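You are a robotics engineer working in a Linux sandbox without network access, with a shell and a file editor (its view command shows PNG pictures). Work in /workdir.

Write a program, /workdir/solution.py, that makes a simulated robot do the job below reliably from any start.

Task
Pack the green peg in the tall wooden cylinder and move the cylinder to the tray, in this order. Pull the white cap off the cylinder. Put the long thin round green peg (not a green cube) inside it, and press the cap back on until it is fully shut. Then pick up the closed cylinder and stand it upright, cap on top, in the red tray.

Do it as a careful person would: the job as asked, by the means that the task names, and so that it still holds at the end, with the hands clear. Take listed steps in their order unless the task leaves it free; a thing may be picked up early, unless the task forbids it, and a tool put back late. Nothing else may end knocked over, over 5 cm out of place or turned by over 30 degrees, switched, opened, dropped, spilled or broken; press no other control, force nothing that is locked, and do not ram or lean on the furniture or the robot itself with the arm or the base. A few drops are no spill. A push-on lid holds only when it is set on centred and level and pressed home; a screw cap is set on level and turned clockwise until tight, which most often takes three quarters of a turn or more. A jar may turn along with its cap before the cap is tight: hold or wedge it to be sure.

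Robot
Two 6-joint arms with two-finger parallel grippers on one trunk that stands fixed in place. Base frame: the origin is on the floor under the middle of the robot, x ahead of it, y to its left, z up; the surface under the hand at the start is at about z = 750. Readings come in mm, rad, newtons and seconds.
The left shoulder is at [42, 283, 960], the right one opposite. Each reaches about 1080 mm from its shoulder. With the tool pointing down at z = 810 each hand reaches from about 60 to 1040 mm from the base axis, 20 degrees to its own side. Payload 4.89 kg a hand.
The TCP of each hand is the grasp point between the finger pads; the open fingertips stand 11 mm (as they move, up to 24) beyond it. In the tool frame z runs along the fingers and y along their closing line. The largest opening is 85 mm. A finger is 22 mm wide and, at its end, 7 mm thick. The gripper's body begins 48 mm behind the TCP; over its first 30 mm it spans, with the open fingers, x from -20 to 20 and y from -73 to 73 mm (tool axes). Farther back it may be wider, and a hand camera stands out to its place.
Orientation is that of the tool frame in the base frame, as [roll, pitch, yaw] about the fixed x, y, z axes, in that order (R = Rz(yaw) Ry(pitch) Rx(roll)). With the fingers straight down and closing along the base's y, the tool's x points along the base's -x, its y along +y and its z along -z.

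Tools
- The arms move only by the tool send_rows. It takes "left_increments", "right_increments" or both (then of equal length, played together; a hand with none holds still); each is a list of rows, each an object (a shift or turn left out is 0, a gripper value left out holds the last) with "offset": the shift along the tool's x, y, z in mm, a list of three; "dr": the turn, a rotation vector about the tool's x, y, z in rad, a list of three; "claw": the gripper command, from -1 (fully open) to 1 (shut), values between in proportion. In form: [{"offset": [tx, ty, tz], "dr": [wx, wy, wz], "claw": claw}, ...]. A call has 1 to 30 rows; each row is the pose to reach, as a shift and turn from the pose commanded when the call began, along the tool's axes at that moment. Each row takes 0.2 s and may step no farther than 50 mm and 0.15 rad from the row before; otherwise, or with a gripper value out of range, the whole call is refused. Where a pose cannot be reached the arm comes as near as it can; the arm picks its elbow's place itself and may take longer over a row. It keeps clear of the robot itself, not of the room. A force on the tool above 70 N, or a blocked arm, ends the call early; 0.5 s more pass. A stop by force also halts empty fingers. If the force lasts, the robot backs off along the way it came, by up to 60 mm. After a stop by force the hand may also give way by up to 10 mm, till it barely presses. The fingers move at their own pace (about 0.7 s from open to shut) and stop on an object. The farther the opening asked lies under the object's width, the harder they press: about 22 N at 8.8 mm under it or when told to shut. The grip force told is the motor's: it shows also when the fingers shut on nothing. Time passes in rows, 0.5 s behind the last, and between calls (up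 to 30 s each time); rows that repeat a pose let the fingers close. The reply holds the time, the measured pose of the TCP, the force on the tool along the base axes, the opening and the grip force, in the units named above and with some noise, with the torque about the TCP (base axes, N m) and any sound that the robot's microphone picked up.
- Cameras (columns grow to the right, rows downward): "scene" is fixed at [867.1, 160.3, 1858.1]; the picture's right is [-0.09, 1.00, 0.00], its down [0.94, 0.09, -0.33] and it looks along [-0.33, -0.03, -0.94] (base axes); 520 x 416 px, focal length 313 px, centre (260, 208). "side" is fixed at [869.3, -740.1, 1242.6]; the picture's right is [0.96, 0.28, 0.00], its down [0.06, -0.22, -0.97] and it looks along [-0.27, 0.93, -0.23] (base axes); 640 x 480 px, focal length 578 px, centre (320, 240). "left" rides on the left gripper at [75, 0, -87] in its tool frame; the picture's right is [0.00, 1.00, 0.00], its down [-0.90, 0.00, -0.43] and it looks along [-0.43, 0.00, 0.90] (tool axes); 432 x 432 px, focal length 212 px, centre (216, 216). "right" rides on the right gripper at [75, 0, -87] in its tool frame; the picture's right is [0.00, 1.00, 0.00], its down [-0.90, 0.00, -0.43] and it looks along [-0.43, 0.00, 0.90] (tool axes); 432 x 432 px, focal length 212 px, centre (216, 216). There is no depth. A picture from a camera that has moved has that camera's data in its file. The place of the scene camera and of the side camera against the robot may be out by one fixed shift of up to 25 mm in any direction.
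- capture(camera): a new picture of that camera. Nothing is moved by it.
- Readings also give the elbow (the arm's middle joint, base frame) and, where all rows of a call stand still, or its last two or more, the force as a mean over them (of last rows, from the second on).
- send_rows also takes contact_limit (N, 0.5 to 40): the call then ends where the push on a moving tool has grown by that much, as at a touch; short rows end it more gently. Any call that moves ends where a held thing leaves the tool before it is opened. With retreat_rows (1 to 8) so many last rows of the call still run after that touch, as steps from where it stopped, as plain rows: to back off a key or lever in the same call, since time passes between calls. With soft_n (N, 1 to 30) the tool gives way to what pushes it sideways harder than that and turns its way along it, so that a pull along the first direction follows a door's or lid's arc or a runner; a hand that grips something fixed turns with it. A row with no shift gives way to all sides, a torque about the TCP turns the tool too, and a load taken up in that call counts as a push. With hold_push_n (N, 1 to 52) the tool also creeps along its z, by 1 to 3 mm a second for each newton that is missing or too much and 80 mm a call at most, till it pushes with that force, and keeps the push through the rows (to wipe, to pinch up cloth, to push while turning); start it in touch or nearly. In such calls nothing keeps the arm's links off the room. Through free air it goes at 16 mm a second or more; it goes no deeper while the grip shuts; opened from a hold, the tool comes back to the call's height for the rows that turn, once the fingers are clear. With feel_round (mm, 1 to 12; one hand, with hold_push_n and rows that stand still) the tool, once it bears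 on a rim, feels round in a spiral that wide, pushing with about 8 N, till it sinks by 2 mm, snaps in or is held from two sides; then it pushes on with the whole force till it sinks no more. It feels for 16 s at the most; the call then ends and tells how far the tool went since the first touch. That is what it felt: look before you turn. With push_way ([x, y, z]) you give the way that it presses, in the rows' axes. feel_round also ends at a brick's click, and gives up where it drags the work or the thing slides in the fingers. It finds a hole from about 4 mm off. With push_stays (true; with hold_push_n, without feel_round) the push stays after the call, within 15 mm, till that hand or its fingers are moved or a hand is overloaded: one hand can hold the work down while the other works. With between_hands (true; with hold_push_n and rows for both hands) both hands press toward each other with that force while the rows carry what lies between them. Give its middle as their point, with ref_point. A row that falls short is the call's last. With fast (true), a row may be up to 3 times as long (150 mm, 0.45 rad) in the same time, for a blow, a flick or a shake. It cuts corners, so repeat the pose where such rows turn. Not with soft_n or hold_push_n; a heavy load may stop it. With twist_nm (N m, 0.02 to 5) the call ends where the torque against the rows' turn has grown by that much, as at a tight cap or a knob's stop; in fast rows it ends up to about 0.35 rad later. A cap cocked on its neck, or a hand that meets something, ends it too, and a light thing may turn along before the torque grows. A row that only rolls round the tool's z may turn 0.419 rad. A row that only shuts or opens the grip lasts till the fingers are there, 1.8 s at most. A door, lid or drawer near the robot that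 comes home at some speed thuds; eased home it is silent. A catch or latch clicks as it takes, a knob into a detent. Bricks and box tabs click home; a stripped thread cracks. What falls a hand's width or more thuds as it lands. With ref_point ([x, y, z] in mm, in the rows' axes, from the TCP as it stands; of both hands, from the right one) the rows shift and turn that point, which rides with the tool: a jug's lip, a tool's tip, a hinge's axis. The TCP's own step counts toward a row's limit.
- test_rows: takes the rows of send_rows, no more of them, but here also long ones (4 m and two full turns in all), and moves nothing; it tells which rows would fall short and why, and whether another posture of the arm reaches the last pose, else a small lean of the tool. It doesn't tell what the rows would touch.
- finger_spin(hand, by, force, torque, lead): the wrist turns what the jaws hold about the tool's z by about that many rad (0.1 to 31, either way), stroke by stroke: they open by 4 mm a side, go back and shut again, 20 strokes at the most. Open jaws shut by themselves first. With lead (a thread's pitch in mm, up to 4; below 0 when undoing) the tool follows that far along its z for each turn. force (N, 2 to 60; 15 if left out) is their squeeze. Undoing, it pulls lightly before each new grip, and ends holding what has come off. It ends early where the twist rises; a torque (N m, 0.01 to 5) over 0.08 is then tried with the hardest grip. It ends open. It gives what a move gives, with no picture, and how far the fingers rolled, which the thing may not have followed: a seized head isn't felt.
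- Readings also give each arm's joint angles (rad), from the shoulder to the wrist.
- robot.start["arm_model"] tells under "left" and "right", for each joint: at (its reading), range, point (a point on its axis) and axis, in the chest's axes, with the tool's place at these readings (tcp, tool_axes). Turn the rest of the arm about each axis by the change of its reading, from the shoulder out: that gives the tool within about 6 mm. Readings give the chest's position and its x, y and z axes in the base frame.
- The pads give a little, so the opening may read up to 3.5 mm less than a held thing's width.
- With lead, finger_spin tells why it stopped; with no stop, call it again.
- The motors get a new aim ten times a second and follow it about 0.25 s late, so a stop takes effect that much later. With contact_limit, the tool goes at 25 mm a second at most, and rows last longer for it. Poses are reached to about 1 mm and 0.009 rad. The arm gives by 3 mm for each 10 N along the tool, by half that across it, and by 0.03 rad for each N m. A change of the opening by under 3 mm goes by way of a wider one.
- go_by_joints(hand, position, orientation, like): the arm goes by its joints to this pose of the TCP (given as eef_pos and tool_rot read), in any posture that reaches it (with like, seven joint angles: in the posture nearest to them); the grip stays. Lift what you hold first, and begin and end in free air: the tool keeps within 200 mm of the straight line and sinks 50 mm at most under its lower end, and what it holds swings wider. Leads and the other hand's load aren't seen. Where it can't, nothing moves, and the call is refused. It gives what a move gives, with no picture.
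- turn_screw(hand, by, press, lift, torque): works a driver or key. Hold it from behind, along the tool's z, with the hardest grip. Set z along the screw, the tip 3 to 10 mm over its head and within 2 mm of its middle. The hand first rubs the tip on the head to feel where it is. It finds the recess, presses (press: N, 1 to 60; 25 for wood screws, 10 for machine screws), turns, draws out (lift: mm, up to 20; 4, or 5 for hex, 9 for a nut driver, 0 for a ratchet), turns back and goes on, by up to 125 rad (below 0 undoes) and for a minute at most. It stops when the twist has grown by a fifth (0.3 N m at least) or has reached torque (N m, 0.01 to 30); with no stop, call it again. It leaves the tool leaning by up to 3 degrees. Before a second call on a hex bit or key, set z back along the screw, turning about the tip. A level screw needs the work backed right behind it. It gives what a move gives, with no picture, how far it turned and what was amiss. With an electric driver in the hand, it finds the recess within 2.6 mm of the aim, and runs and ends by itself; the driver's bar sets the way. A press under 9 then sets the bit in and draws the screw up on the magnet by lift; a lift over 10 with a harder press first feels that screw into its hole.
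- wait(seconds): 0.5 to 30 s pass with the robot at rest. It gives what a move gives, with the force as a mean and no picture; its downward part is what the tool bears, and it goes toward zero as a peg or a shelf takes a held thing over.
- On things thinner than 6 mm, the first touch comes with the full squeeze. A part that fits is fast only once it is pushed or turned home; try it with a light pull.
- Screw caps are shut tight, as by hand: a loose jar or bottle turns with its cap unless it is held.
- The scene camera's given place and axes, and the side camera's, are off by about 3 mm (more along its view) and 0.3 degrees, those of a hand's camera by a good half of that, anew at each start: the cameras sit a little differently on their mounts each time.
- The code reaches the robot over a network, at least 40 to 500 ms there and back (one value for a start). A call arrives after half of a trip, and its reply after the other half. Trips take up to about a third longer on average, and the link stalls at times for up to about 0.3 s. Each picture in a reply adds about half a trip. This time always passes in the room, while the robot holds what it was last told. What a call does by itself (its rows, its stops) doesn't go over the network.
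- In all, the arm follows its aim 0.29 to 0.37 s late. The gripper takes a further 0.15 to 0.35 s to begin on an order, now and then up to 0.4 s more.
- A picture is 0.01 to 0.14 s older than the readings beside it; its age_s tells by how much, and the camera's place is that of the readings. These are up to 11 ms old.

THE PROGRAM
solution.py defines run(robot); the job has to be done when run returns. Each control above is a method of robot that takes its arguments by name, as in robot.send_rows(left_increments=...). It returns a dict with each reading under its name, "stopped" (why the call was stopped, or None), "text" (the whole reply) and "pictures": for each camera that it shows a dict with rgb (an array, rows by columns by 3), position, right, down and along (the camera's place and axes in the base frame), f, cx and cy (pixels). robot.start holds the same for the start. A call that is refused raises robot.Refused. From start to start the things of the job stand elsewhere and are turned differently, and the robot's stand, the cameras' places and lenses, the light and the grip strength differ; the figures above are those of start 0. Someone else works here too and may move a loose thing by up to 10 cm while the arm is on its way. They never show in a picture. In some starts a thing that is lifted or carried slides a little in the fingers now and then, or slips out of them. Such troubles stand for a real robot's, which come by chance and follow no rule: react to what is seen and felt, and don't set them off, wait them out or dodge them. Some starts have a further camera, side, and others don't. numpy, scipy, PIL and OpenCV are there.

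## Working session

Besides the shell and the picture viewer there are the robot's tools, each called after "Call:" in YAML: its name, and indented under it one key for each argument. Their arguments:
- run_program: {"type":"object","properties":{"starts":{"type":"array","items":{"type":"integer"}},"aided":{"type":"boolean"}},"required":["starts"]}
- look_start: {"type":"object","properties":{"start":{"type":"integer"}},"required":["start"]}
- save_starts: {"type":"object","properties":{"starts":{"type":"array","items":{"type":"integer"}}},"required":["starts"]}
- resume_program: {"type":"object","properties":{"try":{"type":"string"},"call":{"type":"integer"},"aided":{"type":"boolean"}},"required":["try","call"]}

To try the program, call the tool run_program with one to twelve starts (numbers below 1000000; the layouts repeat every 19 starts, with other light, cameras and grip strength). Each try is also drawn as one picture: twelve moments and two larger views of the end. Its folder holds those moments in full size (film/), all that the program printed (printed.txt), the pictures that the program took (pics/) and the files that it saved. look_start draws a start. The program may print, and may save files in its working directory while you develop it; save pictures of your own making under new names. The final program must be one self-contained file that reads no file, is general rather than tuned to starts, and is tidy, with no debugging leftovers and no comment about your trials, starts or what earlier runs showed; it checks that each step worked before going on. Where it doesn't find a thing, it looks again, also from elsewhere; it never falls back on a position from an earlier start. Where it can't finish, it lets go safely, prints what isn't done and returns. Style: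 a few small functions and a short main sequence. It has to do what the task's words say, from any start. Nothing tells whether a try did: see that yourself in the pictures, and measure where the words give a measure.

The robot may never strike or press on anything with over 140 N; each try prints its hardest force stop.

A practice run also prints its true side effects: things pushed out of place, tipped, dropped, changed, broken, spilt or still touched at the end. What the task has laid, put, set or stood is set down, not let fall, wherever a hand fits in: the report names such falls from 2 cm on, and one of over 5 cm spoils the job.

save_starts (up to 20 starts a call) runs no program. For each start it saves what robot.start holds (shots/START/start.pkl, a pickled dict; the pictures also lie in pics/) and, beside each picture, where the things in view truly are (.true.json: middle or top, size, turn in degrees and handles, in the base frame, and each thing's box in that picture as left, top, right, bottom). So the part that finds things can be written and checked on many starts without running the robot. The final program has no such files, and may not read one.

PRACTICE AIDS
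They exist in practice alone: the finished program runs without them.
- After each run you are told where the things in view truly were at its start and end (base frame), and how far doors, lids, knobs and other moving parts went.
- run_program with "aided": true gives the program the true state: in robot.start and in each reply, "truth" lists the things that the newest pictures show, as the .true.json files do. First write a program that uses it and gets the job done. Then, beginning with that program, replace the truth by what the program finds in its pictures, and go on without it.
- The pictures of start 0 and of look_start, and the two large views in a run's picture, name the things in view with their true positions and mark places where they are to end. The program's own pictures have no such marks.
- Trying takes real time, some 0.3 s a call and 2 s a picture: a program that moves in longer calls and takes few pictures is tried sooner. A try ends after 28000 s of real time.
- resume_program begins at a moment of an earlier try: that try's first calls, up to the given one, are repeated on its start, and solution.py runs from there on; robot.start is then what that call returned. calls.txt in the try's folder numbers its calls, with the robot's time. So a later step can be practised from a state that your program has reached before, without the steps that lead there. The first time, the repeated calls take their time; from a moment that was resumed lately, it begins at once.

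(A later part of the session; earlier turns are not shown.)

View /workdir/my/side.png

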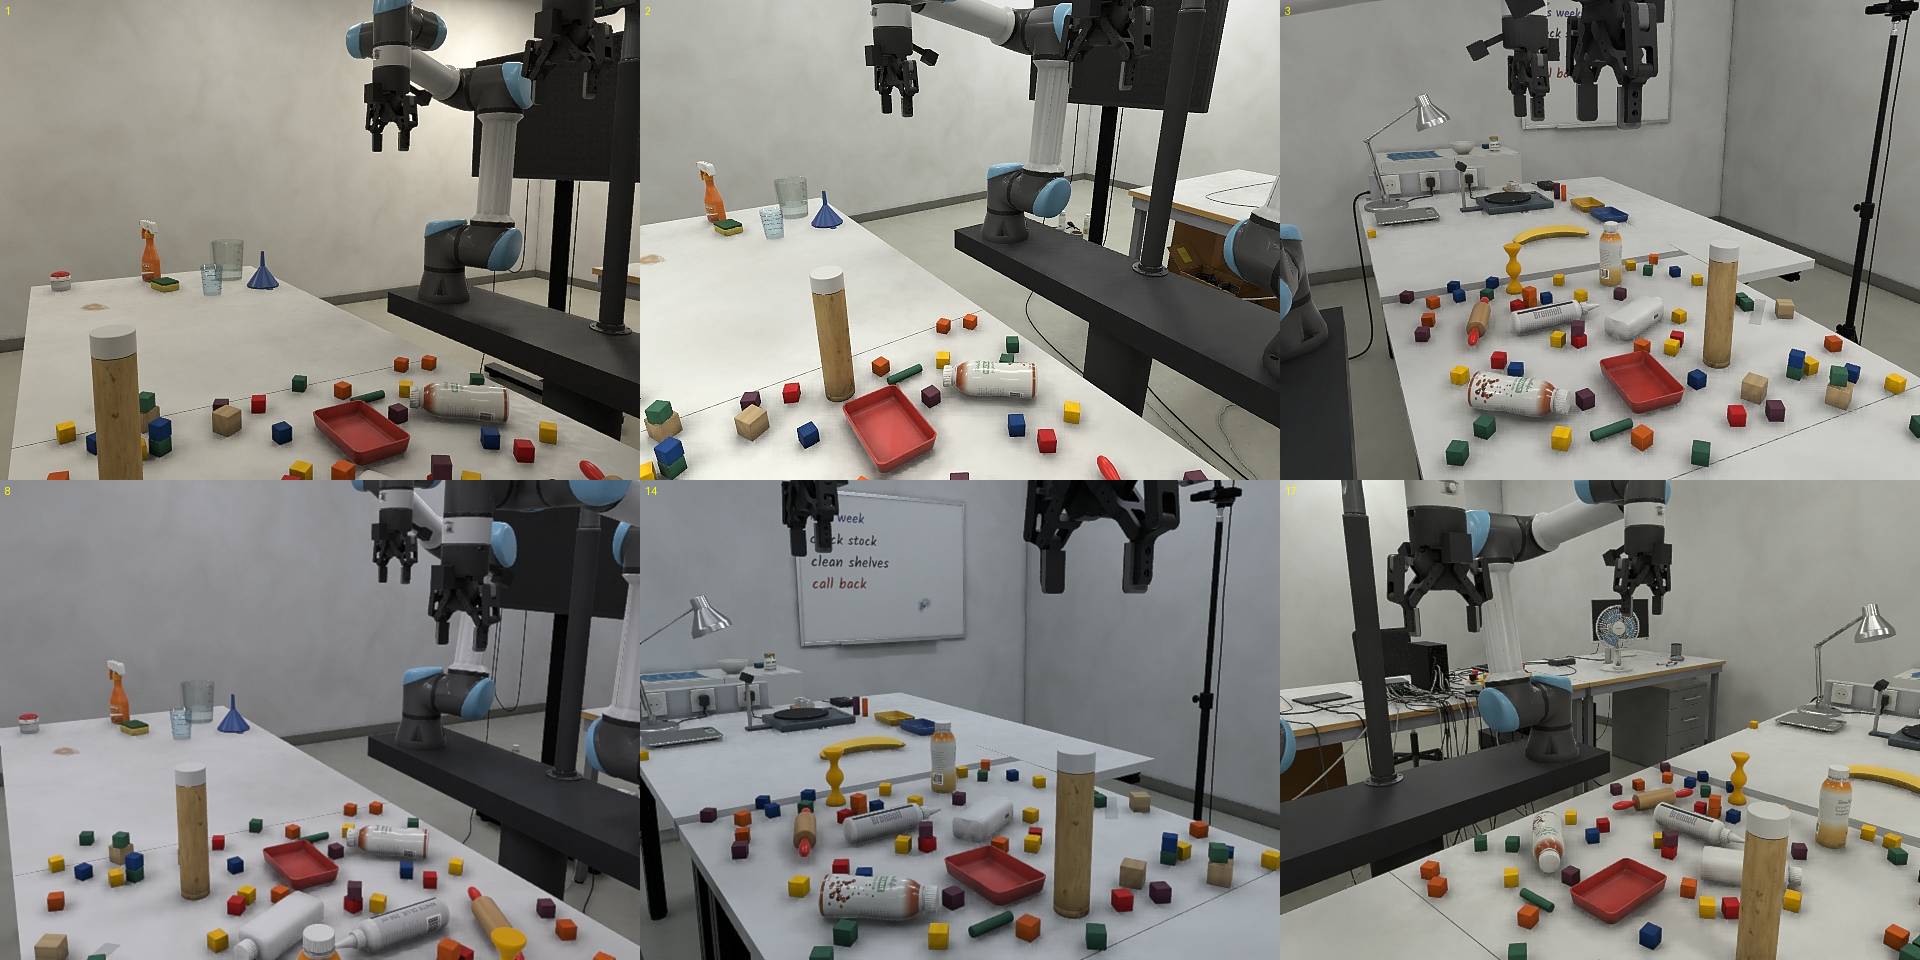

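View /workdir/my/hands.png

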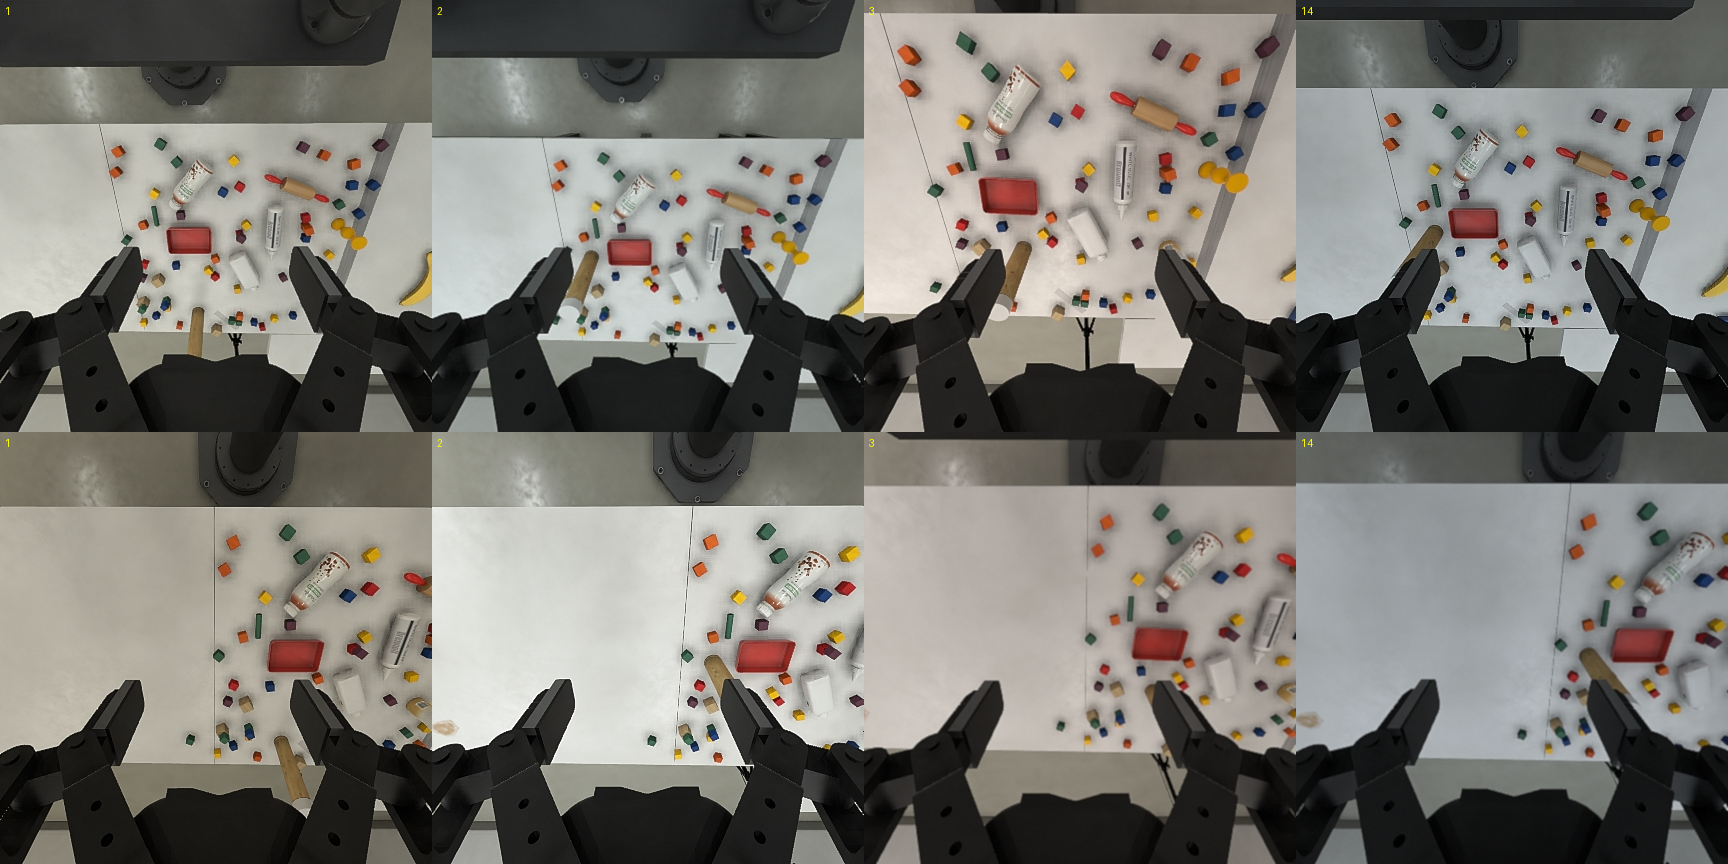

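View /workdir/my/c0.png

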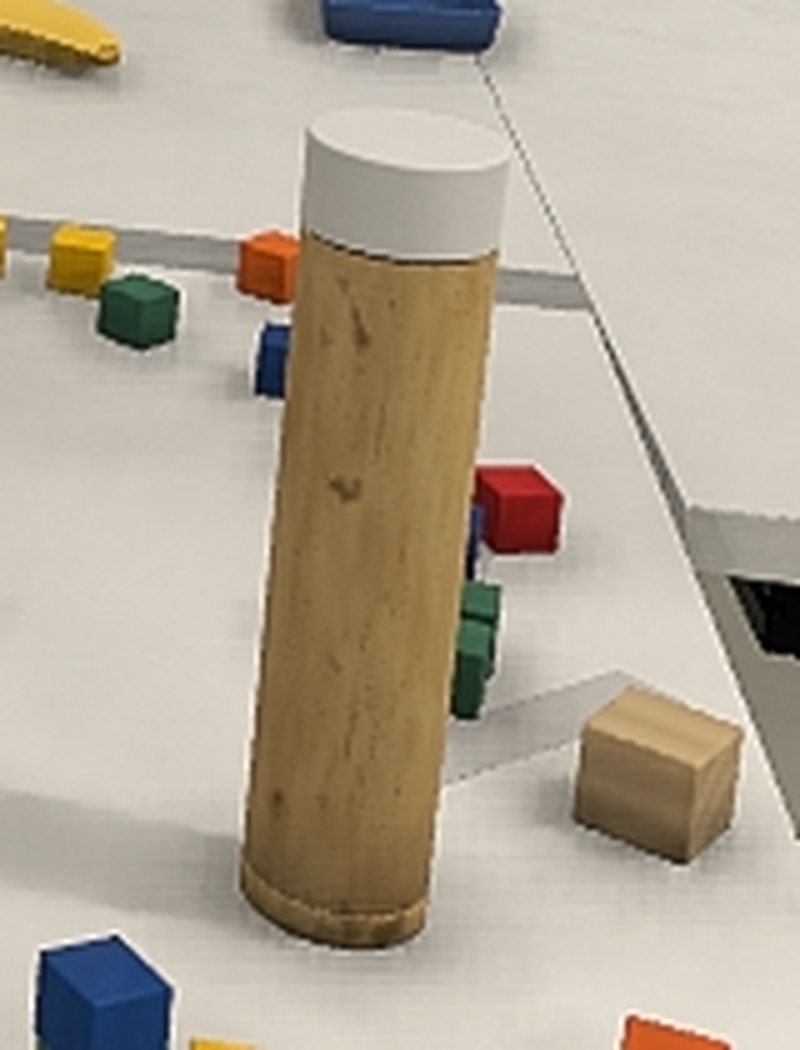

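```bash
mkdir -p /workdir/dev; cd /workdir/dev; cat > kin.py <<'EOF'
import numpy as np, pickle
from scipy.spatial.transform import Rotation as Rot
def fk(m,q):
    R=np.eye(3);t=np.zeros(3);pts=[];ax=[]
    for at,p,a,qi in zip(m['at'],m['point'],m['axis'],q):
        p=np.array(p,float);a=np.array(a,float)
        pts.append(R@p+t);ax.append(R@a)
        Ri=Rot.from_rotvec(a*(qi-at)).as_matrix()
        t=R@(p-Ri@p)+t;R=R@Ri
    return R@np.array(m['tcp'])+t+[0,0,960],R@np.array(m['tool_axes']).T,np.array(pts)+[0,0,960],np.array(ax)
def ik(m,p,R,q):
    q=np.array(q,float);lo,hi=np.array(m['range']).T
    for i in range(100):
        P,Q,pts,ax=fk(m,q)
        e=np.r_[(p-P)/300,Rot.from_matrix(R@Q.T).as_rotvec()]
        if np.abs(e).max()<1e-3: return q,True
        J=np.vstack([np.cross(ax,P-pts).T/300,ax.T])
        d=J.T@np.linalg.solve(J@J.T+1e-3*np.eye(6),e)
        q=np.clip(q+d*min(1,.3/np.abs(d).max()),lo,hi)
    return q,False
def frame(head,lean):
    # lean from straight down toward heading
    return Rot.from_euler('z',head).as_matrix()@Rot.from_euler('y',-lean).as_matrix()@np.diag([-1.,1,-1])
if __name__=='__main__':
    np.set_printoptions(precision=2,suppress=True,linewidth=200)
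    s=pickle.load(open('../shots/0/start.pkl','rb'));M=s['arm_model']
    for c in [(1022,94),(1010,132),(700,-53),(802,74),(600,-230),(660,80),(610,80),(750,-100),(800,-200)]:
        for hand,z,lean in [('left',910,1.13),('left',1010,1.13),('right',977,0),('right',1060,0),('right',977,.7)]:
            b=np.array(M[hand]['point'][0][:2]);d=np.array(c)-b
            h=np.arctan2(d[1],d[0])+np.arcsin(137/np.hypot(*d))
            q,ok=ik(M[hand],np.r_[c,z],frame(h,lean),M[hand]['at'])
            print(c,hand,z,lean,round(np.degrees(h)),ok,q,fk(M[hand],q)[2][3:6].round().tolist())
EOF
python3 kin.py
```

```text
(1022, 94) left 910 1.13 -11 True [0.2  1.22 0.   0.84 3.19 1.57 0.  ] [[450.0, 336.0, 1106.0], [790.0, 269.0, 923.0], [765.0, 144.0, 923.0]]
(1022, 94) left 1010 1.13 -11 True [0.2  1.09 0.   0.83 3.05 1.57 0.  ] [[428.0, 340.0, 1156.0], [790.0, 269.0, 1023.0], [765.0, 144.0, 1023.0]]
(1022, 94) right 977 0 35 False [ 0.31  1.95  0.    0.03 -1.15  1.6  -0.11] [[434.0, -295.0, 801.0], [775.0, -187.0, 641.0], [737.0, -66.0, 641.0]]
(1022, 94) right 1060 0 35 False [ 0.32  1.95  0.    0.03 -1.15  1.65 -0.1 ] [[432.0, -289.0, 801.0], [772.0, -176.0, 641.0], [731.0, -56.0, 641.0]]
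(1022, 94) right 977 0.7 35 False [ 0.32  1.61  0.    0.03  1.83  1.38 -0.22] [[460.0, -278.0, 943.0], [831.0, -153.0, 913.0], [790.0, -33.0, 913.0]]
(1010, 132) left 910 1.13 -9 True [0.16 1.16 0.   0.97 3.26 1.57 0.  ] [[443.0, 351.0, 1130.0], [772.0, 298.0, 923.0], [752.0, 173.0, 923.0]]
(1010, 132) left 1010 1.13 -9 True [0.16 1.03 0.   0.96 3.11 1.57 0.  ] [[418.0, 355.0, 1180.0], [772.0, 298.0, 1023.0], [752.0, 173.0, 1023.0]]
(1010, 132) right 977 0 37 False [ 0.35  1.95  0.    0.03 -1.15  1.62 -0.1 ] [[428.0, -280.0, 801.0], [765.0, -159.0, 641.0], [722.0, -39.0, 641.0]]
(1010, 132) right 1060 0 37 False [ 0.36  1.95  0.    0.03 -1.15  1.66 -0.09] [[426.0, -274.0, 801.0], [761.0, -148.0, 641.0], [716.0, -29.0, 641.0]]
(1010, 132) right 977 0.7 37 False [ 0.36  1.63  0.    0.03  1.8   1.38 -0.22] [[454.0, -263.0, 934.0], [819.0, -125.0, 897.0], [774.0, -6.0, 897.0]]
(700, -53) left 910 1.13 -27 True [0.47 0.82 0.   1.75 3.69 1.58 0.  ] [[333.0, 274.0, 1251.0], [523.0, 177.0, 923.0], [466.0, 64.0, 923.0]]
(700, -53) left 1010 1.13 -27 True [0.47 0.63 0.   1.74 3.5  1.58 0.  ] [[280.0, 301.0, 1304.0], [523.0, 178.0, 1023.0], [466.0, 64.0, 1023.0]]
(700, -53) right 977 0 41 True [ 0.34  0.61  0.    1.19  1.8   1.57 -0.37] [[288.0, -333.0, 1308.0], [648.0, -206.0, 1219.0], [606.0, -86.0, 1219.0]]
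(700, -53) right 1060 0 41 True [ 0.34  0.58  0.    1.02  1.6   1.57 -0.37] [[278.0, -336.0, 1315.0], [648.0, -206.0, 1302.0], [606.0, -86.0, 1302.0]]
(700, -53) right 977 0.7 41 True [ 0.24  0.44  0.    1.8   2.88  1.28 -0.37] [[235.0, -370.0, 1344.0], [534.0, -297.0, 1102.0], [504.0, -173.0, 1102.0]]
(802, 74) left 910 1.13 -15 True [0.27 0.85 0.   1.67 3.65 1.58 0.  ] [[365.0, 327.0, 1242.0], [584.0, 266.0, 923.0], [550.0, 143.0, 923.0]]
(802, 74) left 1010 1.13 -15 True [0.27 0.67 0.   1.67 3.46 1.58 0.  ] [[311.0, 342.0, 1294.0], [584.0, 266.0, 1023.0], [550.0, 143.0, 1023.0]]
(802, 74) right 977 0 42 False [ 0.44  1.3   0.    0.03  1.19  1.57 -0.31] [[428.0, -241.0, 1074.0], [774.0, -80.0, 1165.0], [720.0, 35.0, 1165.0]]
(802, 74) right 1060 0 42 False [ 0.43  1.45  0.    0.03  0.6   1.57 -0.31] [[440.0, -236.0, 1010.0], [795.0, -72.0, 1042.0], [741.0, 43.0, 1042.0]]
(802, 74) right 977 0.7 42 True [ 0.37  0.76  0.    1.25  2.68  1.34 -0.29] [[330.0, -307.0, 1268.0], [660.0, -178.0, 1100.0], [614.0, -60.0, 1100.0]]
(600, -230) left 910 1.13 -41 True [0.72 0.88 0.   1.58 3.6  1.58 0.  ] [[303.0, 198.0, 1229.0], [486.0, 37.0, 923.0], [403.0, -58.0, 923.0]]
(600, -230) left 1010 1.13 -41 True [0.72 0.71 0.   1.58 3.42 1.58 0.  ] [[265.0, 231.0, 1281.0], [486.0, 37.0, 1023.0], [402.0, -58.0, 1023.0]]
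(600, -230) right 977 0 33 True [ 0.1   0.23  0.    1.75  1.98  1.57 -0.48] [[155.0, -403.0, 1374.0], [513.0, -367.0, 1219.0], [501.0, -240.0, 1219.0]]
(600, -230) right 1060 0 33 True [ 0.1   0.17  0.    1.6   1.77  1.57 -0.48] [[131.0, -406.0, 1379.0], [513.0, -367.0, 1302.0], [501.0, -240.0, 1302.0]]
(600, -230) right 977 0.7 33 True [-0.07  0.09  0.    2.26  2.94  1.17 -0.53] [[101.0, -416.0, 1383.0], [377.0, -436.0, 1106.0], [387.0, -309.0, 1106.0]]
(660, 80) left 910 1.13 -18 True [0.32 0.69 0.   2.07 3.89 1.58 0.  ] [[315.0, 328.0, 1287.0], [452.0, 282.0, 923.0], [411.0, 161.0, 923.0]]
(660, 80) left 1010 1.13 -18 True [0.32 0.46 0.   2.06 3.65 1.58 0.  ] [[235.0, 354.0, 1342.0], [452.0, 282.0, 1023.0], [411.0, 161.0, 1023.0]]
(660, 80) right 977 0 50 True [ 0.52  0.73  0.    1.    1.72  1.57 -0.35] [[301.0, -273.0, 1278.0], [637.0, -80.0, 1219.0], [573.0, 30.0, 1219.0]]
(660, 80) right 1060 0 50 True [ 0.52  0.71  0.    0.81  1.52  1.57 -0.35] [[297.0, -275.0, 1281.0], [637.0, -80.0, 1302.0], [573.0, 30.0, 1302.0]]
(660, 80) right 977 0.7 50 True [ 0.44  0.53  0.    1.66  2.84  1.3  -0.34] [[251.0, -323.0, 1327.0], [541.0, -188.0, 1101.0], [487.0, -73.0, 1102.0]]
(610, 80) left 910 1.13 -19 True [0.35 0.65 0.   2.2  3.98 1.58 0.  ] [[300.0, 326.0, 1298.0], [407.0, 287.0, 923.0], [363.0, 167.0, 923.0]]
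(610, 80) left 1010 1.13 -19 True [0.35 0.39 0.   2.19 3.7  1.58 0.  ] [[209.0, 359.0, 1353.0], [407.0, 287.0, 1023.0], [364.0, 167.0, 1023.0]]
(610, 80) right 977 0 53 True [ 0.56  0.62  0.    1.17  1.79  1.57 -0.37] [[267.0, -283.0, 1305.0], [592.0, -81.0, 1219.0], [525.0, 27.0, 1219.0]]
(610, 80) right 1060 0 53 True [ 0.56  0.6   0.    1.    1.59  1.57 -0.37] [[259.0, -288.0, 1311.0], [592.0, -81.0, 1302.0], [525.0, 27.0, 1302.0]]
(610, 80) right 977 0.7 53 True [ 0.46  0.45  0.    1.78  2.88  1.28 -0.36] [[223.0, -331.0, 1342.0], [501.0, -194.0, 1102.0], [444.0, -80.0, 1102.0]]
(750, -100) left 910 1.13 -28 True [0.49 0.91 0.   1.52 3.56 1.58 0.  ] [[353.0, 255.0, 1220.0], [579.0, 134.0, 923.0], [519.0, 22.0, 923.0]]
(750, -100) left 1010 1.13 -28 True [0.49 0.75 0.   1.51 3.39 1.58 0.  ] [[312.0, 277.0, 1271.0], [579.0, 134.0, 1023.0], [519.0, 22.0, 1023.0]]
(750, -100) right 977 0 35 True [ 0.26  0.67  0.    1.09  1.76  1.57 -0.36] [[313.0, -346.0, 1293.0], [686.0, -248.0, 1219.0], [653.0, -125.0, 1219.0]]
(750, -100) right 1060 0 35 True [ 0.26  0.65  0.    0.91  1.56  1.57 -0.36] [[307.0, -348.0, 1299.0], [686.0, -248.0, 1302.0], [653.0, -125.0, 1302.0]]
(750, -100) right 977 0.7 35 True [ 0.17  0.49  0.    1.72  2.86  1.29 -0.35] [[255.0, -380.0, 1336.0], [565.0, -328.0, 1102.0], [544.0, -203.0, 1102.0]]
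(800, -200) left 910 1.13 -32 True [0.56 1.1  0.   1.1  3.33 1.57 0.  ] [[377.0, 214.0, 1154.0], [645.0, 46.0, 923.0], [578.0, -62.0, 923.0]]
(800, -200) left 1010 1.13 -32 True [0.56 0.96 0.   1.1  3.18 1.57 0.  ] [[351.0, 230.0, 1205.0], [645.0, 46.0, 1023.0], [578.0, -62.0, 1023.0]]
(800, -200) right 977 0 27 True [ 0.11  0.7   0.    1.04  1.74  1.57 -0.35] [[331.0, -382.0, 1285.0], [715.0, -338.0, 1219.0], [701.0, -211.0, 1219.0]]
(800, -200) right 1060 0 27 True [ 0.11  0.68  0.    0.86  1.54  1.57 -0.35] [[326.0, -382.0, 1289.0], [715.0, -338.0, 1302.0], [701.0, -211.0, 1302.0]]
(800, -200) right 977 0.7 27 True [ 0.03  0.51  0.    1.69  2.85  1.29 -0.35] [[267.0, -408.0, 1331.0], [584.0, -399.0, 1102.0], [581.0, -272.0, 1102.0]]
```

```bash
cd /workdir/dev; cat > lib0.py <<'EOF'
import numpy as np, pickle, time
from scipy.spatial.transform import Rotation as Rot
np.set_printoptions(precision=2,suppress=True,linewidth=200)
UP=np.array([0,0,1.])
def frame(head,lean):
    return Rot.from_euler('z',head).as_matrix()@Rot.from_euler('y',-lean).as_matrix()@np.diag([-1.,1,-1])
class Rig:
    def __init__(s,robot):
        s.robot=robot;s.last=robot.start;s.n=0
    def take(s,r,tag=''):
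        s.last={**s.last,**r};s.n+=1
        print('--',s.n,tag,'t',r.get('time'),'stopped',r.get('stopped'),list(r.get('pictures',{})))
        for l in r['text'].split('\n'):
            if not any(k in l for k in('chest','elbow','joint angles','time:')): print('     ',l)
        return r
    def pose(s,h):
        return np.array(s.last[h+'_eef_pos']),Rot.from_euler('xyz',s.last[h+'_tool_rot']).as_matrix()
    def move(s,h,p=None,R=None,claw=None,step=40,turn=.13,hold=0,tag='',**kw):
        P,Q=s.pose(h)
        d=Q.T@(p-P) if p is not None else np.zeros(3)
        w=Rot.from_matrix(Q.T@R).as_rotvec() if R is not None else np.zeros(3)
        n=int(max(1,np.ceil(np.linalg.norm(d)/step),np.ceil(np.linalg.norm(w)/turn)))
        rows=[dict(offset=(d*k/n).tolist(),dr=(w*k/n).tolist()) for k in list(range(1,n+1))+[n]*hold]
        if claw is not None:
            for r in rows:r['claw']=claw
        return s.take(s.robot.send_rows(**{h+'_increments':rows},**kw),tag or 'move '+h)
    def shift(s,h,d,**kw): return s.move(h,s.pose(h)[0]+d,**kw)
    def grip(s,h,c): return s.move(h,claw=c,hold=2,tag='grip')
    def cap(s,c,name=None):
        r=s.robot.capture(camera=c)
        if name: pickle.dump((r['pictures'][c],{k:v for k,v in s.last.items() if k not in('pictures',)},r.get('truth')),open(name+'.pkl','wb'))
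        return r
def truth(r,name):
    for t in r['truth']:
        if t['name']==name: return t
EOF
cat > e1.py <<'EOF'
def run(robot):
    g=Rig(robot)
    print(robot.start['truth'])
    c=np.array(truth(robot.start,'wooden cylinder')['centre'][:2])
    d=c-[60,420];h=np.arctan2(d[1],d[0])+np.arcsin(137/np.hypot(*d))
    R=frame(h,1.13);fw=np.array([np.cos(h),np.sin(h),0])
    p=np.r_[c,900]
    g.move('left',p-130*fw+150*UP,R)
    g.move('left',p-110*fw,R)
    g.move('left',p,R,step=25)
    g.move('left',p,R)
    g.grip('left',1)
    Rr=frame(0.5,0)
    g.move('right',np.r_[c,1100],Rr)
    g.move('right',np.r_[c,1030],Rr)
    g.move('right',np.r_[c,987],Rr,step=20)
    g.move('right',np.r_[c,987],Rr)
    g.grip('right',1)
    for i in range(8):
        r=g.shift('right',UP*3,hold=2)
    r=g.shift('right',UP*40,step=10)
    print(r['truth'])
    g.cap('side');g.cap('scene');g.cap('left')
    g.shift('right',UP*30+Rr[:,0]*-60)
    g.shift('right',-UP*30-Rr[:,0]*-60)
    g.move('right',np.r_[c,1020],Rr)
    g.move('right',np.r_[c,1020],Rr)
    r=g.shift('right',-UP*40,step=3,contact_limit=5)
    for i in range(8):
        r=g.shift('right',-UP*3,hold=2)
        if r['right_contact_force'][2]>35:break
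    print(r['truth'])
    g.cap('side')
    g.grip('right',-1)
    g.shift('right',UP*100)
    g.grip('left',-1)
    g.shift('left',-fw*100)
EOF
cat lib0.py e1.py > ../solution.py
```

```text
(no output)
```

Call:
run_program:
  starts: [14]
  aided: true

```text
start 14: the program ran to its end; ended at 63 s after 39 calls; force stops 0; side effects: none; picture: runs/002_start14/film.png
truly, at the start (base frame, mm): wooden cylinder middle [700.0, -53.0, 868.0], turned -74.0 degrees; thin peg middle [574.0, -29.0, 758.0], turned -87.0 degrees; tray red top [660.0, 80.0, 754.0], turned 90.0 degrees; white cylinder cap middle [700.0, -53.0, 977.0], turned -74.0 degrees
truly, at the end (base frame, mm): wooden cylinder middle [700.0, -53.0, 868.0], turned -75.0 degrees; thin peg middle [574.0, -29.0, 758.0], turned -87.0 degrees; tray red top [660.0, 80.0, 754.0], turned 90.0 degrees; white cylinder cap middle [700.0, -53.0, 977.0], turned -74.0 degrees; cube middle [603.0, -71.0, 762.0], turned 107.0 degrees; bottle cap middle [523.0, 44.0, 778.0], turned -129.0 degrees; cube middle [567.0, 56.0, 762.0], turned 96.0 degrees; sorting tray middle [660.0, 80.0, 764.0], turned 90.0 degrees; cube middle [494.0, -20.0, 762.0], turned 141.0 degrees; cube middle [662.0, -137.0, 762.0], turned 139.0 degrees; cube middle [770.0, 24.0, 762.0], turned 97.0 degrees; cube middle [765.0, -91.0, 762.0], turned 154.0 degrees; hazelnut drink bottle middle [464.0, 93.0, 779.0], turned -129.0 degrees; cube middle [741.0, 167.0, 762.0], turned 115.0 degrees; cube middle [426.0, -125.0, 762.0], turned 123.0 degrees; cube middle [397.0, 57.0, 762.0], turned 130.0 degrees
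.0, 'tilt': 0, 'foot_top_z': [750.0, 775.0]}]
-- 32 grip t 58.3 stopped None []
      left_eef_pos: [700.1, -53.1, 900.2]
      left_tool_rot: [3.129, 1.129, 2.667]
      left_contact_force: [0.8, -0.2, -0.4]
      left_mean force: [0.49, 0.09, -0.28]
      left_ft_torque: [-0.07, -0.08, 0.01]
      left_grip_width: 50.9
      left_gripper_force: 40.1
      right_eef_pos: [700.1, -53.3, 987.3]
      right_tool_rot: [-3.14, 0.009, -2.634]
      right_contact_force: [0.0, -0.4, 0.4]
      right_mean force: [0.01, -0.31, 0.3]
      right_ft_torque: [0.01, -0.01, -0.01]
      right_grip_width: 85.2
      right_gripper_force: 0.0
      right joints allow a turn about the tool's z of: [3.142, -2.793]
-- 33 move right t 59.8 stopped None []
      left_eef_pos: [700.1, -53.1, 900.2]
      left_tool_rot: [3.129, 1.129, 2.667]
      left_contact_force: [0.4, -0.9, 0.0]
      left_ft_torque: [-0.07, -0.04, -0.02]
      left_grip_width: 50.9
      left_gripper_force: 40.4
      right_eef_pos: [703.0, -53.6, 1067.0]
      right_tool_rot: [3.138, 0.002, -2.634]
      right_contact_force: [-0.1, -1.0, -0.1]
      right_ft_torque: [0.02, 0.0, 0.01]
      right_grip_width: 85.2
      right_gripper_force: 0.0
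      right joints allow a turn about the tool's z of: [3.142, -2.793]
-- 34 grip t 61.6 stopped None []
      left_eef_pos: [700.1, -53.1, 900.3]
      left_tool_rot: [3.129, 1.129, 2.667]
      left_contact_force: [0.2, 0.7, 0.4]
      left_mean force: [0.02, 0.05, 0.12]
      left_ft_torque: [0.03, 0.03, 0.0]
      left_grip_width: 84.7
      left_gripper_force: 0.0
      right_eef_pos: [703.0, -53.5, 1067.0]
      right_tool_rot: [3.138, 0.002, -2.634]
      right_contact_force: [0.3, 0.4, 0.2]
      right_mean force: [0.1, 0.04, 0.17]
      right_ft_torque: [-0.02, 0.0, 0.03]
      right_grip_width: 85.2
      right_gripper_force: 0.0
      left joints allow a turn about the tool's z of: [2.967, -2.967]
-- 35 move left t 63.0 stopped None []
      left_eef_pos: [611.7, -8.1, 900.2]
      left_tool_rot: [3.129, 1.131, 2.667]
      left_contact_force: [-0.3, 0.1, 0.2]
      left_ft_torque: [0.02, 0.0, 0.02]
      left_grip_width: 84.7
      left_gripper_force: 0.1
      right_eef_pos: [703.0, -53.4, 1067.0]
      right_tool_rot: [3.138, 0.002, -2.634]
      right_contact_force: [0.2, -0.1, -0.2]
      right_ft_torque: [-0.02, -0.01, 0.0]
      right_grip_width: 85.2
      right_gripper_force: 0.1
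      left joints allow a turn about the tool's z of: [2.967, -2.967]
```

```bash
cd /workdir/runs/002_start14; ls . film pics; cat calls.txt | head -50; grep -v "^\[{" printed.txt | grep -v "allow a turn" | awk '/^--/{printf "\n%s",$0;next}{gsub(/^ +/," ");printf "%s",$0}' | sed 's/contact_force/F/g;s/tool_rot/rot/g;s/eef_pos/p/g;s/ft_torque/T/g;s/grip_width/w/g;s/gripper_force/gf/g;s/left_/L/g;s/right_/R/g;s/stopped None//' | cut -c1-520
```

```text
.:
calls.txt
film
film.png
pics
printed.txt
solution.py

film:
00_0s.png
01_6s.png
02_13s.png
03_20s.png
04_25s.png
05_31s.png
06_34s.png
07_40s.png
08_46s.png
09_52s.png
10_58s.png
11_63s.png

pics:
000_left.json
000_left.png
000_right.json
000_right.png
000_scene.json
000_scene.png
000_side.json
000_side.png
025_side.json
025_side.png
026_scene.json
026_scene.png
027_left.json
027_left.png
043_side.json
043_side.png
1 2.8 s send_rows
2 4.5 s send_rows
3 6.3 s send_rows
4 7.4 s send_rows
5 9.6 s send_rows
6 13.2 s send_rows
7 15.3 s send_rows
8 16.7 s send_rows
9 17.8 s send_rows
10 19.8 s send_rows
11 21.3 s send_rows
12 23.6 s send_rows
13 25.0 s send_rows
14 26.5 s send_rows
15 27.9 s send_rows
16 29.4 s send_rows
17 30.8 s send_rows
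18 32.2 s send_rows
19 33.9 s send_rows
20 34.1 s capture
21 34.5 s capture
22 34.8 s capture
23 37.0 s send_rows
24 39.2 s send_rows
25 40.2 s send_rows
26 41.3 s send_rows
27 44.8 s send_rows
28 46.2 s send_rows
29 47.6 s send_rows
30 49.1 s send_rows
31 50.5 s send_rows
32 52.0 s send_rows
33 53.4 s send_rows
34 54.9 s send_rows
35 55.1 s capture
36 58.3 s send_rows
37 59.8 s send_rows
38 61.6 s send_rows
39 63.0 s send_rows

-- 1 move left t 2.8  [] Lp: [585.9, 5.8, 1050.0] Lrot: [-3.14, 1.129, 2.681] LF: [-0.2, -0.4, 0.4] LT: [0.02, 0.03, 0.0] Lw: 85.2 Lgf: 0.0 Rp: [490.3, -271.7, 1211.7] Rrot: [3.141, 0.0, 3.141] RF: [1.0, 0.7, 0.1] RT: [-0.02, -0.01, 0.0] Rw: 85.1 Rgf: 0.1
-- 2 move left t 4.5  [] Lp: [600.0, -2.2, 899.9] Lrot: [-3.136, 1.133, 2.683] LF: [0.7, 0.1, -0.3] LT: [0.0, -0.01, -0.03] Lw: 85.2 Lgf: 0.0 Rp: [490.3, -271.7, 1211.6] Rrot: [3.141, 0.0, 3.141] RF: [0.6, 0.3, -0.9] RT: [0.03, 0.0, -0.01] Rw: 85.1 Rgf: 0.2
-- 3 move left t 6.3  [] Lp: [698.8, -54.5, 900.6] Lrot: [-3.138, 1.129, 2.682] LF: [0.3, 0.3, 0.8] LT: [-0.02, 0.0, -0.01] Lw: 85.2 Lgf: 0.1 Rp: [490.4, -271.6, 1211.6] Rrot: [3.141, 0.0, 3.141] RF: [-0.1, -0.2, 1.3] RT: [0.0, -0.01, -0.02] Rw: 85.1 Rgf: 0.0
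-- 4 move left t 7.4  [] Lp: [700.2, -53.2, 900.4] Lrot: [3.127, 1.127, 2.665] LF: [-0.1, -1.6, -0.3] LT: [-0.04, 0.02, -0.01] Lw: 85.2 Lgf: 0.1 Rp: [490.4, -271.6, 1211.6] Rrot: [3.141, 0.0, 3.141] RF: [0.1, -1.0, 0.3] RT: [0.01, 0.0, -0.01] Rw: 85.1 Rgf: 0.0
-- 5 grip t 9.6  [] Lp: [700.1, -53.1, 900.3] Lrot: [3.128, 1.127, 2.667] LF: [-0.2, 0.0, -0.2] Lmean force: [-0.04, 0.15, 0.19] LT: [-0.02, 0.0, 0.01] Lw: 50.9 Lgf: 40.6 Rp: [490.4, -271.7, 1211.6] Rrot: [3.141, 0.0, 3.141] RF: [-0.7, 0.1, -0.1] Rmean force: [-0.06, 0.17, 0.06] RT: [0.05, -0.01, -0.01] Rw: 85.1 Rgf: 0.1
-- 6 move right t 13.2  [] Lp: [700.1, -53.1, 900.3] Lrot: [3.128, 1.128, 2.665] LF: [0.8, 1.2, 1.0] LT: [0.0, -0.03, 0.01] Lw: 50.9 Lgf: 40.0 Rp: [699.4, -52.0, 1098.5] Rrot: [-3.138, 0.0, -2.642] RF: [-0.9, -0.2, 0.0] RT: [-0.02, 0.0, -0.02] Rw: 85.1 Rgf: 0.0
-- 7 move right t 15.3  [] Lp: [700.1, -53.1, 900.3] Lrot: [3.128, 1.128, 2.665] LF: [0.7, -0.3, -0.6] LT: [0.02, 0.02, -0.01] Lw: 50.9 Lgf: 40.7 Rp: [700.9, -52.9, 1031.7] Rrot: [3.138, 0.002, -2.643] RF: [-0.5, 0.4, 0.3] RT: [0.02, 0.01, -0.01] Rw: 85.1 Rgf: 0.1
-- 8 move right t 16.7  [] Lp: [700.2, -53.1, 900.3] Lrot: [3.127, 1.127, 2.667] LF: [-0.4, -0.2, 0.5] LT: [0.0, 0.03, -0.02] Lw: 50.9 Lgf: 41.1 Rp: [700.1, -52.0, 986.9] Rrot: [3.138, 0.002, -2.643] RF: [0.6, 0.3, 0.0] RT: [0.02, 0.05, 0.0] Rw: 85.1 Rgf: 0.0
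-- 9 move right t 17.8  [] Lp: [700.1, -53.1, 900.3] Lrot: [3.128, 1.128, 2.665] LF: [-0.7, 0.9, -0.3] LT: [-0.03, 0.03, 0.0] Lw: 50.9 Lgf: 40.5 Rp: [700.2, -53.9, 987.0] Rrot: [-3.138, -0.003, -2.643] RF: [0.3, -0.6, 0.4] RT: [0.03, -0.01, -0.01] Rw: 85.1 Rgf: 0.1
-- 10 grip t 19.8  [] Lp: [700.2, -53.2, 900.3] Lrot: [3.129, 1.129, 2.667] LF: [0.6, -0.6, -0.1] Lmean force: [0.39, -0.13, 0.19] LT: [-0.03, -0.02, -0.01] Lw: 50.9 Lgf: 40.1 Rp: [700.1, -53.5, 987.3] Rrot: [-3.14, -0.002, -2.643] RF: [-0.8, 0.1, 0.0] Rmean force: [-0.26, 0.1, 0.13] RT: [0.01, 0.0, 0.04] Rw: 52.2 Rgf: 42.1
-- 11 move right t 21.3  [] Lp: [700.3, -53.2, 901.6] Lrot: [3.128, 1.129, 2.665] LF: [-0.4, 0.5, 4.1] Lmean force: [-0.07, -0.48, 3.34] LT: [-0.02, 0.04, 0.02] Lw: 50.9 Lgf: 40.9 Rp: [700.0, -53.7, 988.6] Rrot: [-3.14, -0.002, -2.643] RF: [0.1, 0.4, -4.4] Rmean force: [-0.33, 0.41, -4.75] RT: [0.01, -0.02, 0.0] Rw: 52.2 Rgf: 41.4
-- 12 move right t 23.6  [] Lp: [699.8, -53.3, 900.3] Lrot: [3.127, 1.127, 2.667] LF: [-0.4, 0.4, 1.6] Lmean force: [-0.13, -0.02, 3.78] LT: [-0.01, -0.01, 0.01] Lw: 50.9 Lgf: 40.3 Rp: [699.8, -53.6, 992.5] Rrot: [-3.14, -0.002, -2.643] RF: [-0.4, 0.8, -0.1] Rmean force: [0.01, 0.04, -3.22] RT: [0.0, 0.01, -0.01] Rw: 52.2 Rgf: 41.9 heard: pop
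-- 13 move right t 25.0  [] Lp: [699.8, -53.3, 900.3] Lrot: [3.127, 1.127, 2.667] LF: [-1.3, 0.9, 2.3] Lmean force: [-0.59, 0.34, 1.7] LT: [-0.01, 0.01, 0.03] Lw: 50.9 Lgf: 40.7 Rp: [699.7, -54.4, 994.9] Rrot: [-3.14, -0.002, -2.643] RF: [0.2, 0.0, 0.3] Rmean force: [0.12, 0.13, 0.06] RT: [0.04, -0.01, -0.03] Rw: 52.2 Rgf: 41.4
-- 14 move right t 26.5  [] Lp: [699.8, -53.3, 900.3] Lrot: [3.127, 1.127, 2.667] LF: [-1.0, 0.6, 0.8] Lmean force: [-0.39, 0.21, 2.16] LT: [0.01, 0.0, 0.0] Lw: 50.9 Lgf: 40.6 Rp: [699.6, -54.4, 998.1] Rrot: [-3.14, -0.002, -2.643] RF: [0.7, -0.9, 0.0] Rmean force: [0.32, -0.17, 0.05] RT: [-0.01, 0.03, 0.0] Rw: 52.2 Rgf: 41.3
-- 15 move right t 27.9  [] Lp: [699.8, -53.3, 900.3] Lrot: [3.127, 1.127, 2.667] LF: [-0.6, 0.0, 1.6] Lmean force: [-0.45, 0.75, 2.09] LT: [-0.02, 0.01, 0.0] Lw: 50.9 Lgf: 40.0 Rp: [699.6, -54.4, 1001.0] Rrot: [-3.14, -0.002, -2.643] RF: [0.0, -0.3, 0.0] Rmean force: [0.05, 0.06, -0.03] RT: [-0.01, 0.01, 0.0] Rw: 52.2 Rgf: 41.5
-- 16 move right t 29.4  [] Lp: [699.8, -53.3, 900.3] Lrot: [3.127, 1.127, 2.667] LF: [-0.3, 0.0, 1.6] Lmean force: [-0.56, 0.24, 2.04] LT: [0.03, 0.0, -0.02] Lw: 50.9 Lgf: 40.7 Rp: [699.4, -54.4, 1004.1] Rrot: [-3.14, -0.002, -2.643] RF: [-0.3, -0.4, -0.8] Rmean force: [0.08, -0.23, -0.12] RT: [-0.01, 0.0, 0.0] Rw: 52.2 Rgf: 41.5
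-- 17 move right t 30.8  [] Lp: [699.8, -53.3, 900.3] Lrot: [3.127, 1.127, 2.667] LF: [-0.6, 0.2, 2.2] Lmean force: [-0.15, 0.4, 2.18] LT: [-0.01, -0.02, 0.01] Lw: 50.9 Lgf: 40.3 Rp: [699.5, -54.3, 1006.9] Rrot: [-3.14, -0.002, -2.643] RF: [-0.1, 0.0, -0.1] Rmean force: [-0.2, -0.03, -0.08] RT: [-0.01, 0.01, 0.0] Rw: 52.2 Rgf: 41.3
-- 18 move right t 32.2  [] Lp: [699.8, -53.3, 900.3] Lrot: [3.127, 1.127, 2.667] LF: [-0.4, 0.2, 1.4] Lmean force: [-0.45, 0.33, 2.16] LT: [-0.03, 0.0, 0.02] Lw: 50.9 Lgf: 40.3 Rp: [699.6, -54.3, 1009.7] Rrot: [-3.14, -0.002, -2.643] RF: [0.4, -0.1, 0.5] Rmean force: [-0.1, -0.07, 0.07] RT: [0.02, -0.03, -0.01] Rw: 52.2 Rgf: 40.9
-- 19 move right t 33.9  [] Lp: [699.8, -53.3, 900.3] Lrot: [3.127, 1.127, 2.667] LF: [-0.7, 1.3, 0.4] LT: [0.0, 0.0, 0.0] Lw: 50.9 Lgf: 39.9 Rp: [699.2, -54.6, 1049.6] Rrot: [-3.14, -0.003, -2.643] RF: [-0.7, 0.9, 0.1] RT: [-0.03, -0.04, 0.01] Rw: 52.2 Rgf: 41.9
-- 20 move right t 37.0  [] Lp: [699.9, -53.3, 900.3] Lrot: [3.129, 1.129, 2.667] LF: [0.2, 0.4, -0.1] LT: [-0.02, -0.07, -0.03] Lw: 50.9 Lgf: 40.2 Rp: [750.6, -25.2, 1080.0] Rrot: [-3.14, -0.002, -2.643] RF: [0.7, 0.0, 0.4] RT: [-0.03, -0.03, 0.01] Rw: 52.2 Rgf: 41.2
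-- 21 move right t 39.2  [] Lp: [699.9, -53.3, 900.3] Lrot: [3.129, 1.129, 2.667] LF: [-1.0, 0.4, 2.5] LT: [-0.02, 0.0, -0.05] Lw: 50.9 Lgf: 40.7 Rp: [699.6, -52.7, 1051.1] Rrot: [-3.14, -0.002, -2.643] RF: [0.1, -0.7, 0.5] RT: [-0.03, 0.01, -0.01] Rw: 52.2 Rgf: 41.4
-- 22 move right t 40.2  [] Lp: [699.9, -53.3, 900.3] Lrot: [3.129, 1.129, 2.667] LF: [-0.1, 0.3, 1.2] LT: [-0.05, 0.0, 0.02] Lw: 50.9 Lgf: 40.1 Rp: [699.6, -54.1, 1018.9] Rrot: [-3.14, -0.003, -2.643] RF: [0.2, 0.0, 0.0] RT: [0.04, -0.02, 0.02] Rw: 52.2 Rgf: 41.7
-- 23 move right t 41.3  [] Lp: [699.9, -53.3, 900.3] Lrot: [3.129, 1.129, 2.667] LF: [-0.8, 0.4, 2.0] LT: [-0.04, -0.03, -0.02] Lw: 50.9 Lgf: 40.0 Rp: [700.6, -52.8, 1019.1] Rrot: [-3.14, -0.002, -2.632] RF: [-0.9, -0.7, -0.3] RT: [-0.01, 0.0, -0.02] Rw: 52.2 Rgf: 41.3
-- 24 move right t 44.8 stopped stopped in row 14 (right hand): the force on the tool changed by as much as was asked; the commanded pose now lies on the row's line, as far along as the tool got [] Lp: [700.0, -53.2, 900.3] Lrot: [3.131, 1.128, 2.67] LF: [0.3, -0.5, 0.5] LT: [-0.07, -0.02, 0.02] Lw: 50.9 Lgf: 40.2 Rp: [700.5, -53.2, 988.3] Rrot: [-3.14, -0.003, -2.634] RF: [0.4, -0.4, 0.6] RT: [0.0, 0.03, 0.0] Rw: 52.2 Rgf: 41.5 stopped in row 14 (right hand): the force on the tool changed by as much as was asked; 
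-- 25 move right t 46.2  [] Lp: [700.0, -53.1, 900.2] Lrot: [3.133, 1.129, 2.67] LF: [0.5, -0.1, 0.1] Lmean force: [0.06, 0.33, -0.32] LT: [-0.07, 0.01, -0.02] Lw: 50.9 Lgf: 40.5 Rp: [700.5, -53.1, 988.1] Rrot: [-3.14, 0.0, -2.634] RF: [-1.5, -0.1, 7.3] Rmean force: [-1.0, -0.34, 7.13] RT: [-0.02, 0.05, -0.01] Rw: 52.2 Rgf: 41.4
-- 26 move right t 47.6  [] Lp: [700.1, -53.1, 900.2] Lrot: [3.133, 1.129, 2.672] LF: [1.4, 0.4, -0.8] Lmean force: [1.03, 0.82, -0.59] LT: [-0.06, 0.06, -0.03] Lw: 50.9 Lgf: 40.4 Rp: [700.6, -53.0, 987.9] Rrot: [-3.138, 0.002, -2.634] RF: [-1.4, -1.0, 10.7] Rmean force: [-1.72, -0.74, 11.21] RT: [-0.04, 0.04, 0.0] Rw: 52.2 Rgf: 41.5
-- 27 move right t 49.1  [] Lp: [700.1, -53.0, 900.2] Lrot: [3.133, 1.129, 2.672] LF: [-0.9, 1.0, -2.9] Lmean force: [0.79, 1.15, -1.25] LT: [-0.1, 0.11, -0.05] Lw: 50.9 Lgf: 40.6 Rp: [700.0, -52.9, 987.3] Rrot: [-3.138, -0.002, -2.634] RF: [-0.6, -1.5, 14.1] Rmean force: [-1.85, -1.54, 15.19] RT: [0.0, 0.18, 0.0] Rw: 52.2 Rgf: 42.2 heard: snap
-- 28 move right t 50.5  [] Lp: [700.4, -52.8, 900.1] Lrot: [3.135, 1.128, 2.674] LF: [4.0, 1.9, -1.7] Lmean force: [2.76, 1.2, -1.52] LT: [-0.15, 0.02, 0.07] Lw: 50.9 Lgf: 40.2 Rp: [700.4, -52.8, 987.2] Rrot: [-3.14, 0.0, -2.634] RF: [-4.1, -1.4, 22.2] Rmean force: [-4.1, -1.85, 21.01] RT: [-0.09, 0.19, 0.03] Rw: 52.2 Rgf: 41.7
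-- 29 move right t 52.0  [] Lp: [700.4, -52.7, 900.1] Lrot: [3.136, 1.129, 2.674] LF: [1.5, 1.4, -2.4] Lmean force: [3.18, 2.15, -2.12] LT: [0.02, 0.05, -0.02] Lw: 50.9 Lgf: 40.6 Rp: [700.4, -52.8, 987.2] Rrot: [-3.14, 0.004, -2.633] RF: [-3.7, -2.1, 27.4] Rmean force: [-4.21, -2.23, 27.01] RT: [-0.09, 0.38, -0.02] Rw: 52.2 Rgf: 41.6
-- 30 move right t 53.4  [] Lp: [700.4, -52.7, 900.1] Lrot: [3.136, 1.129, 2.676] LF: [2.2, 3.1, -1.4] Lmean force: [3.36, 2.18, -2.26] LT: [-0.02, 0.08, 0.0] Lw: 50.9 Lgf: 40.5 Rp: [700.4, -52.7, 987.2] Rrot: [-3.138, 0.005, -2.633] RF: [-3.7, -2.0, 33.6] Rmean force: [-4.49, -2.37, 32.62] RT: [-0.05, 0.34, -0.03] Rw: 52.2 Rgf: 41.8
-- 31 move right t 54.9  [] Lp: [700.5, -52.6, 900.1] Lrot: [3.136, 1.129, 2.676] LF: [6.2, 2.4, -2.4] Lmean force: [4.22, 2.29, -2.46] LT: [-0.21, -0.01, 0.03] Lw: 50.9 Lgf: 40.3 Rp: [700.5, -52.6, 987.1] Rrot: [-3.138, 0.007, -2.634] RF: [-6.4, -2.5, 39.2] Rmean force: [-5.19, -2.76, 39.02] RT: [-0.03, 0.18, 0.02] Rw: 52.2 Rgf: 42.1
-- 32 grip t 58.3  [] Lp: [700.1, -53.1, 900.2] Lrot: [3.129, 1.129, 2.667] LF: [0.8, -0.2, -0.4] Lmean force: [0.49, 0.09, -0.28] LT: [-0.07, -0.08, 0.01] Lw: 50.9 Lgf: 40.1 Rp: [700.1, -53.3, 987.3] Rrot: [-3.14, 0.009, -2.634] RF: [0.0, -0.4, 0.4] Rmean force: [0.01, -0.31, 0.3] RT: [0.01, -0.01, -0.01] Rw: 85.2 Rgf: 0.0
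-- 33 move right t 59.8  [] Lp: [700.1, -53.1, 900.2] Lrot: [3.129, 1.129, 2.667] LF: [0.4, -0.9, 0.0] LT: [-0.07, -0.04, -0.02] Lw: 50.9 Lgf: 40.4 Rp: [703.0, -53.6, 1067.0] Rrot: [3.138, 0.002, -2.634] RF: [-0.1, -1.0, -0.1] RT: [0.02, 0.0, 0.01] Rw: 85.2 Rgf: 0.0
-- 34 grip t 61.6  [] Lp: [700.1, -53.1, 900.3] Lrot: [3.129, 1.129, 2.667] LF: [0.2, 0.7, 0.4] Lmean force: [0.02, 0.05, 0.12] LT: [0.03, 0.03, 0.0] Lw: 84.7 Lgf: 0.0 Rp: [703.0, -53.5, 1067.0] Rrot: [3.138, 0.002, -2.634] RF: [0.3, 0.4, 0.2] Rmean force: [0.1, 0.04, 0.17] RT: [-0.02, 0.0, 0.03] Rw: 85.2 Rgf: 0.0
-- 35 move left t 63.0  [] Lp: [611.7, -8.1, 900.2] Lrot: [3.129, 1.131, 2.667] LF: [-0.3, 0.1, 0.2] LT: [0.02, 0.0, 0.02] Lw: 84.7 Lgf: 0.1 Rp: [703.0, -53.4, 1067.0] Rrot: [3.138, 0.002, -2.634] RF: [0.2, -0.1, -0.2] RT: [-0.02, -0.01, 0.0] Rw: 85.2 Rgf: 0.1
```

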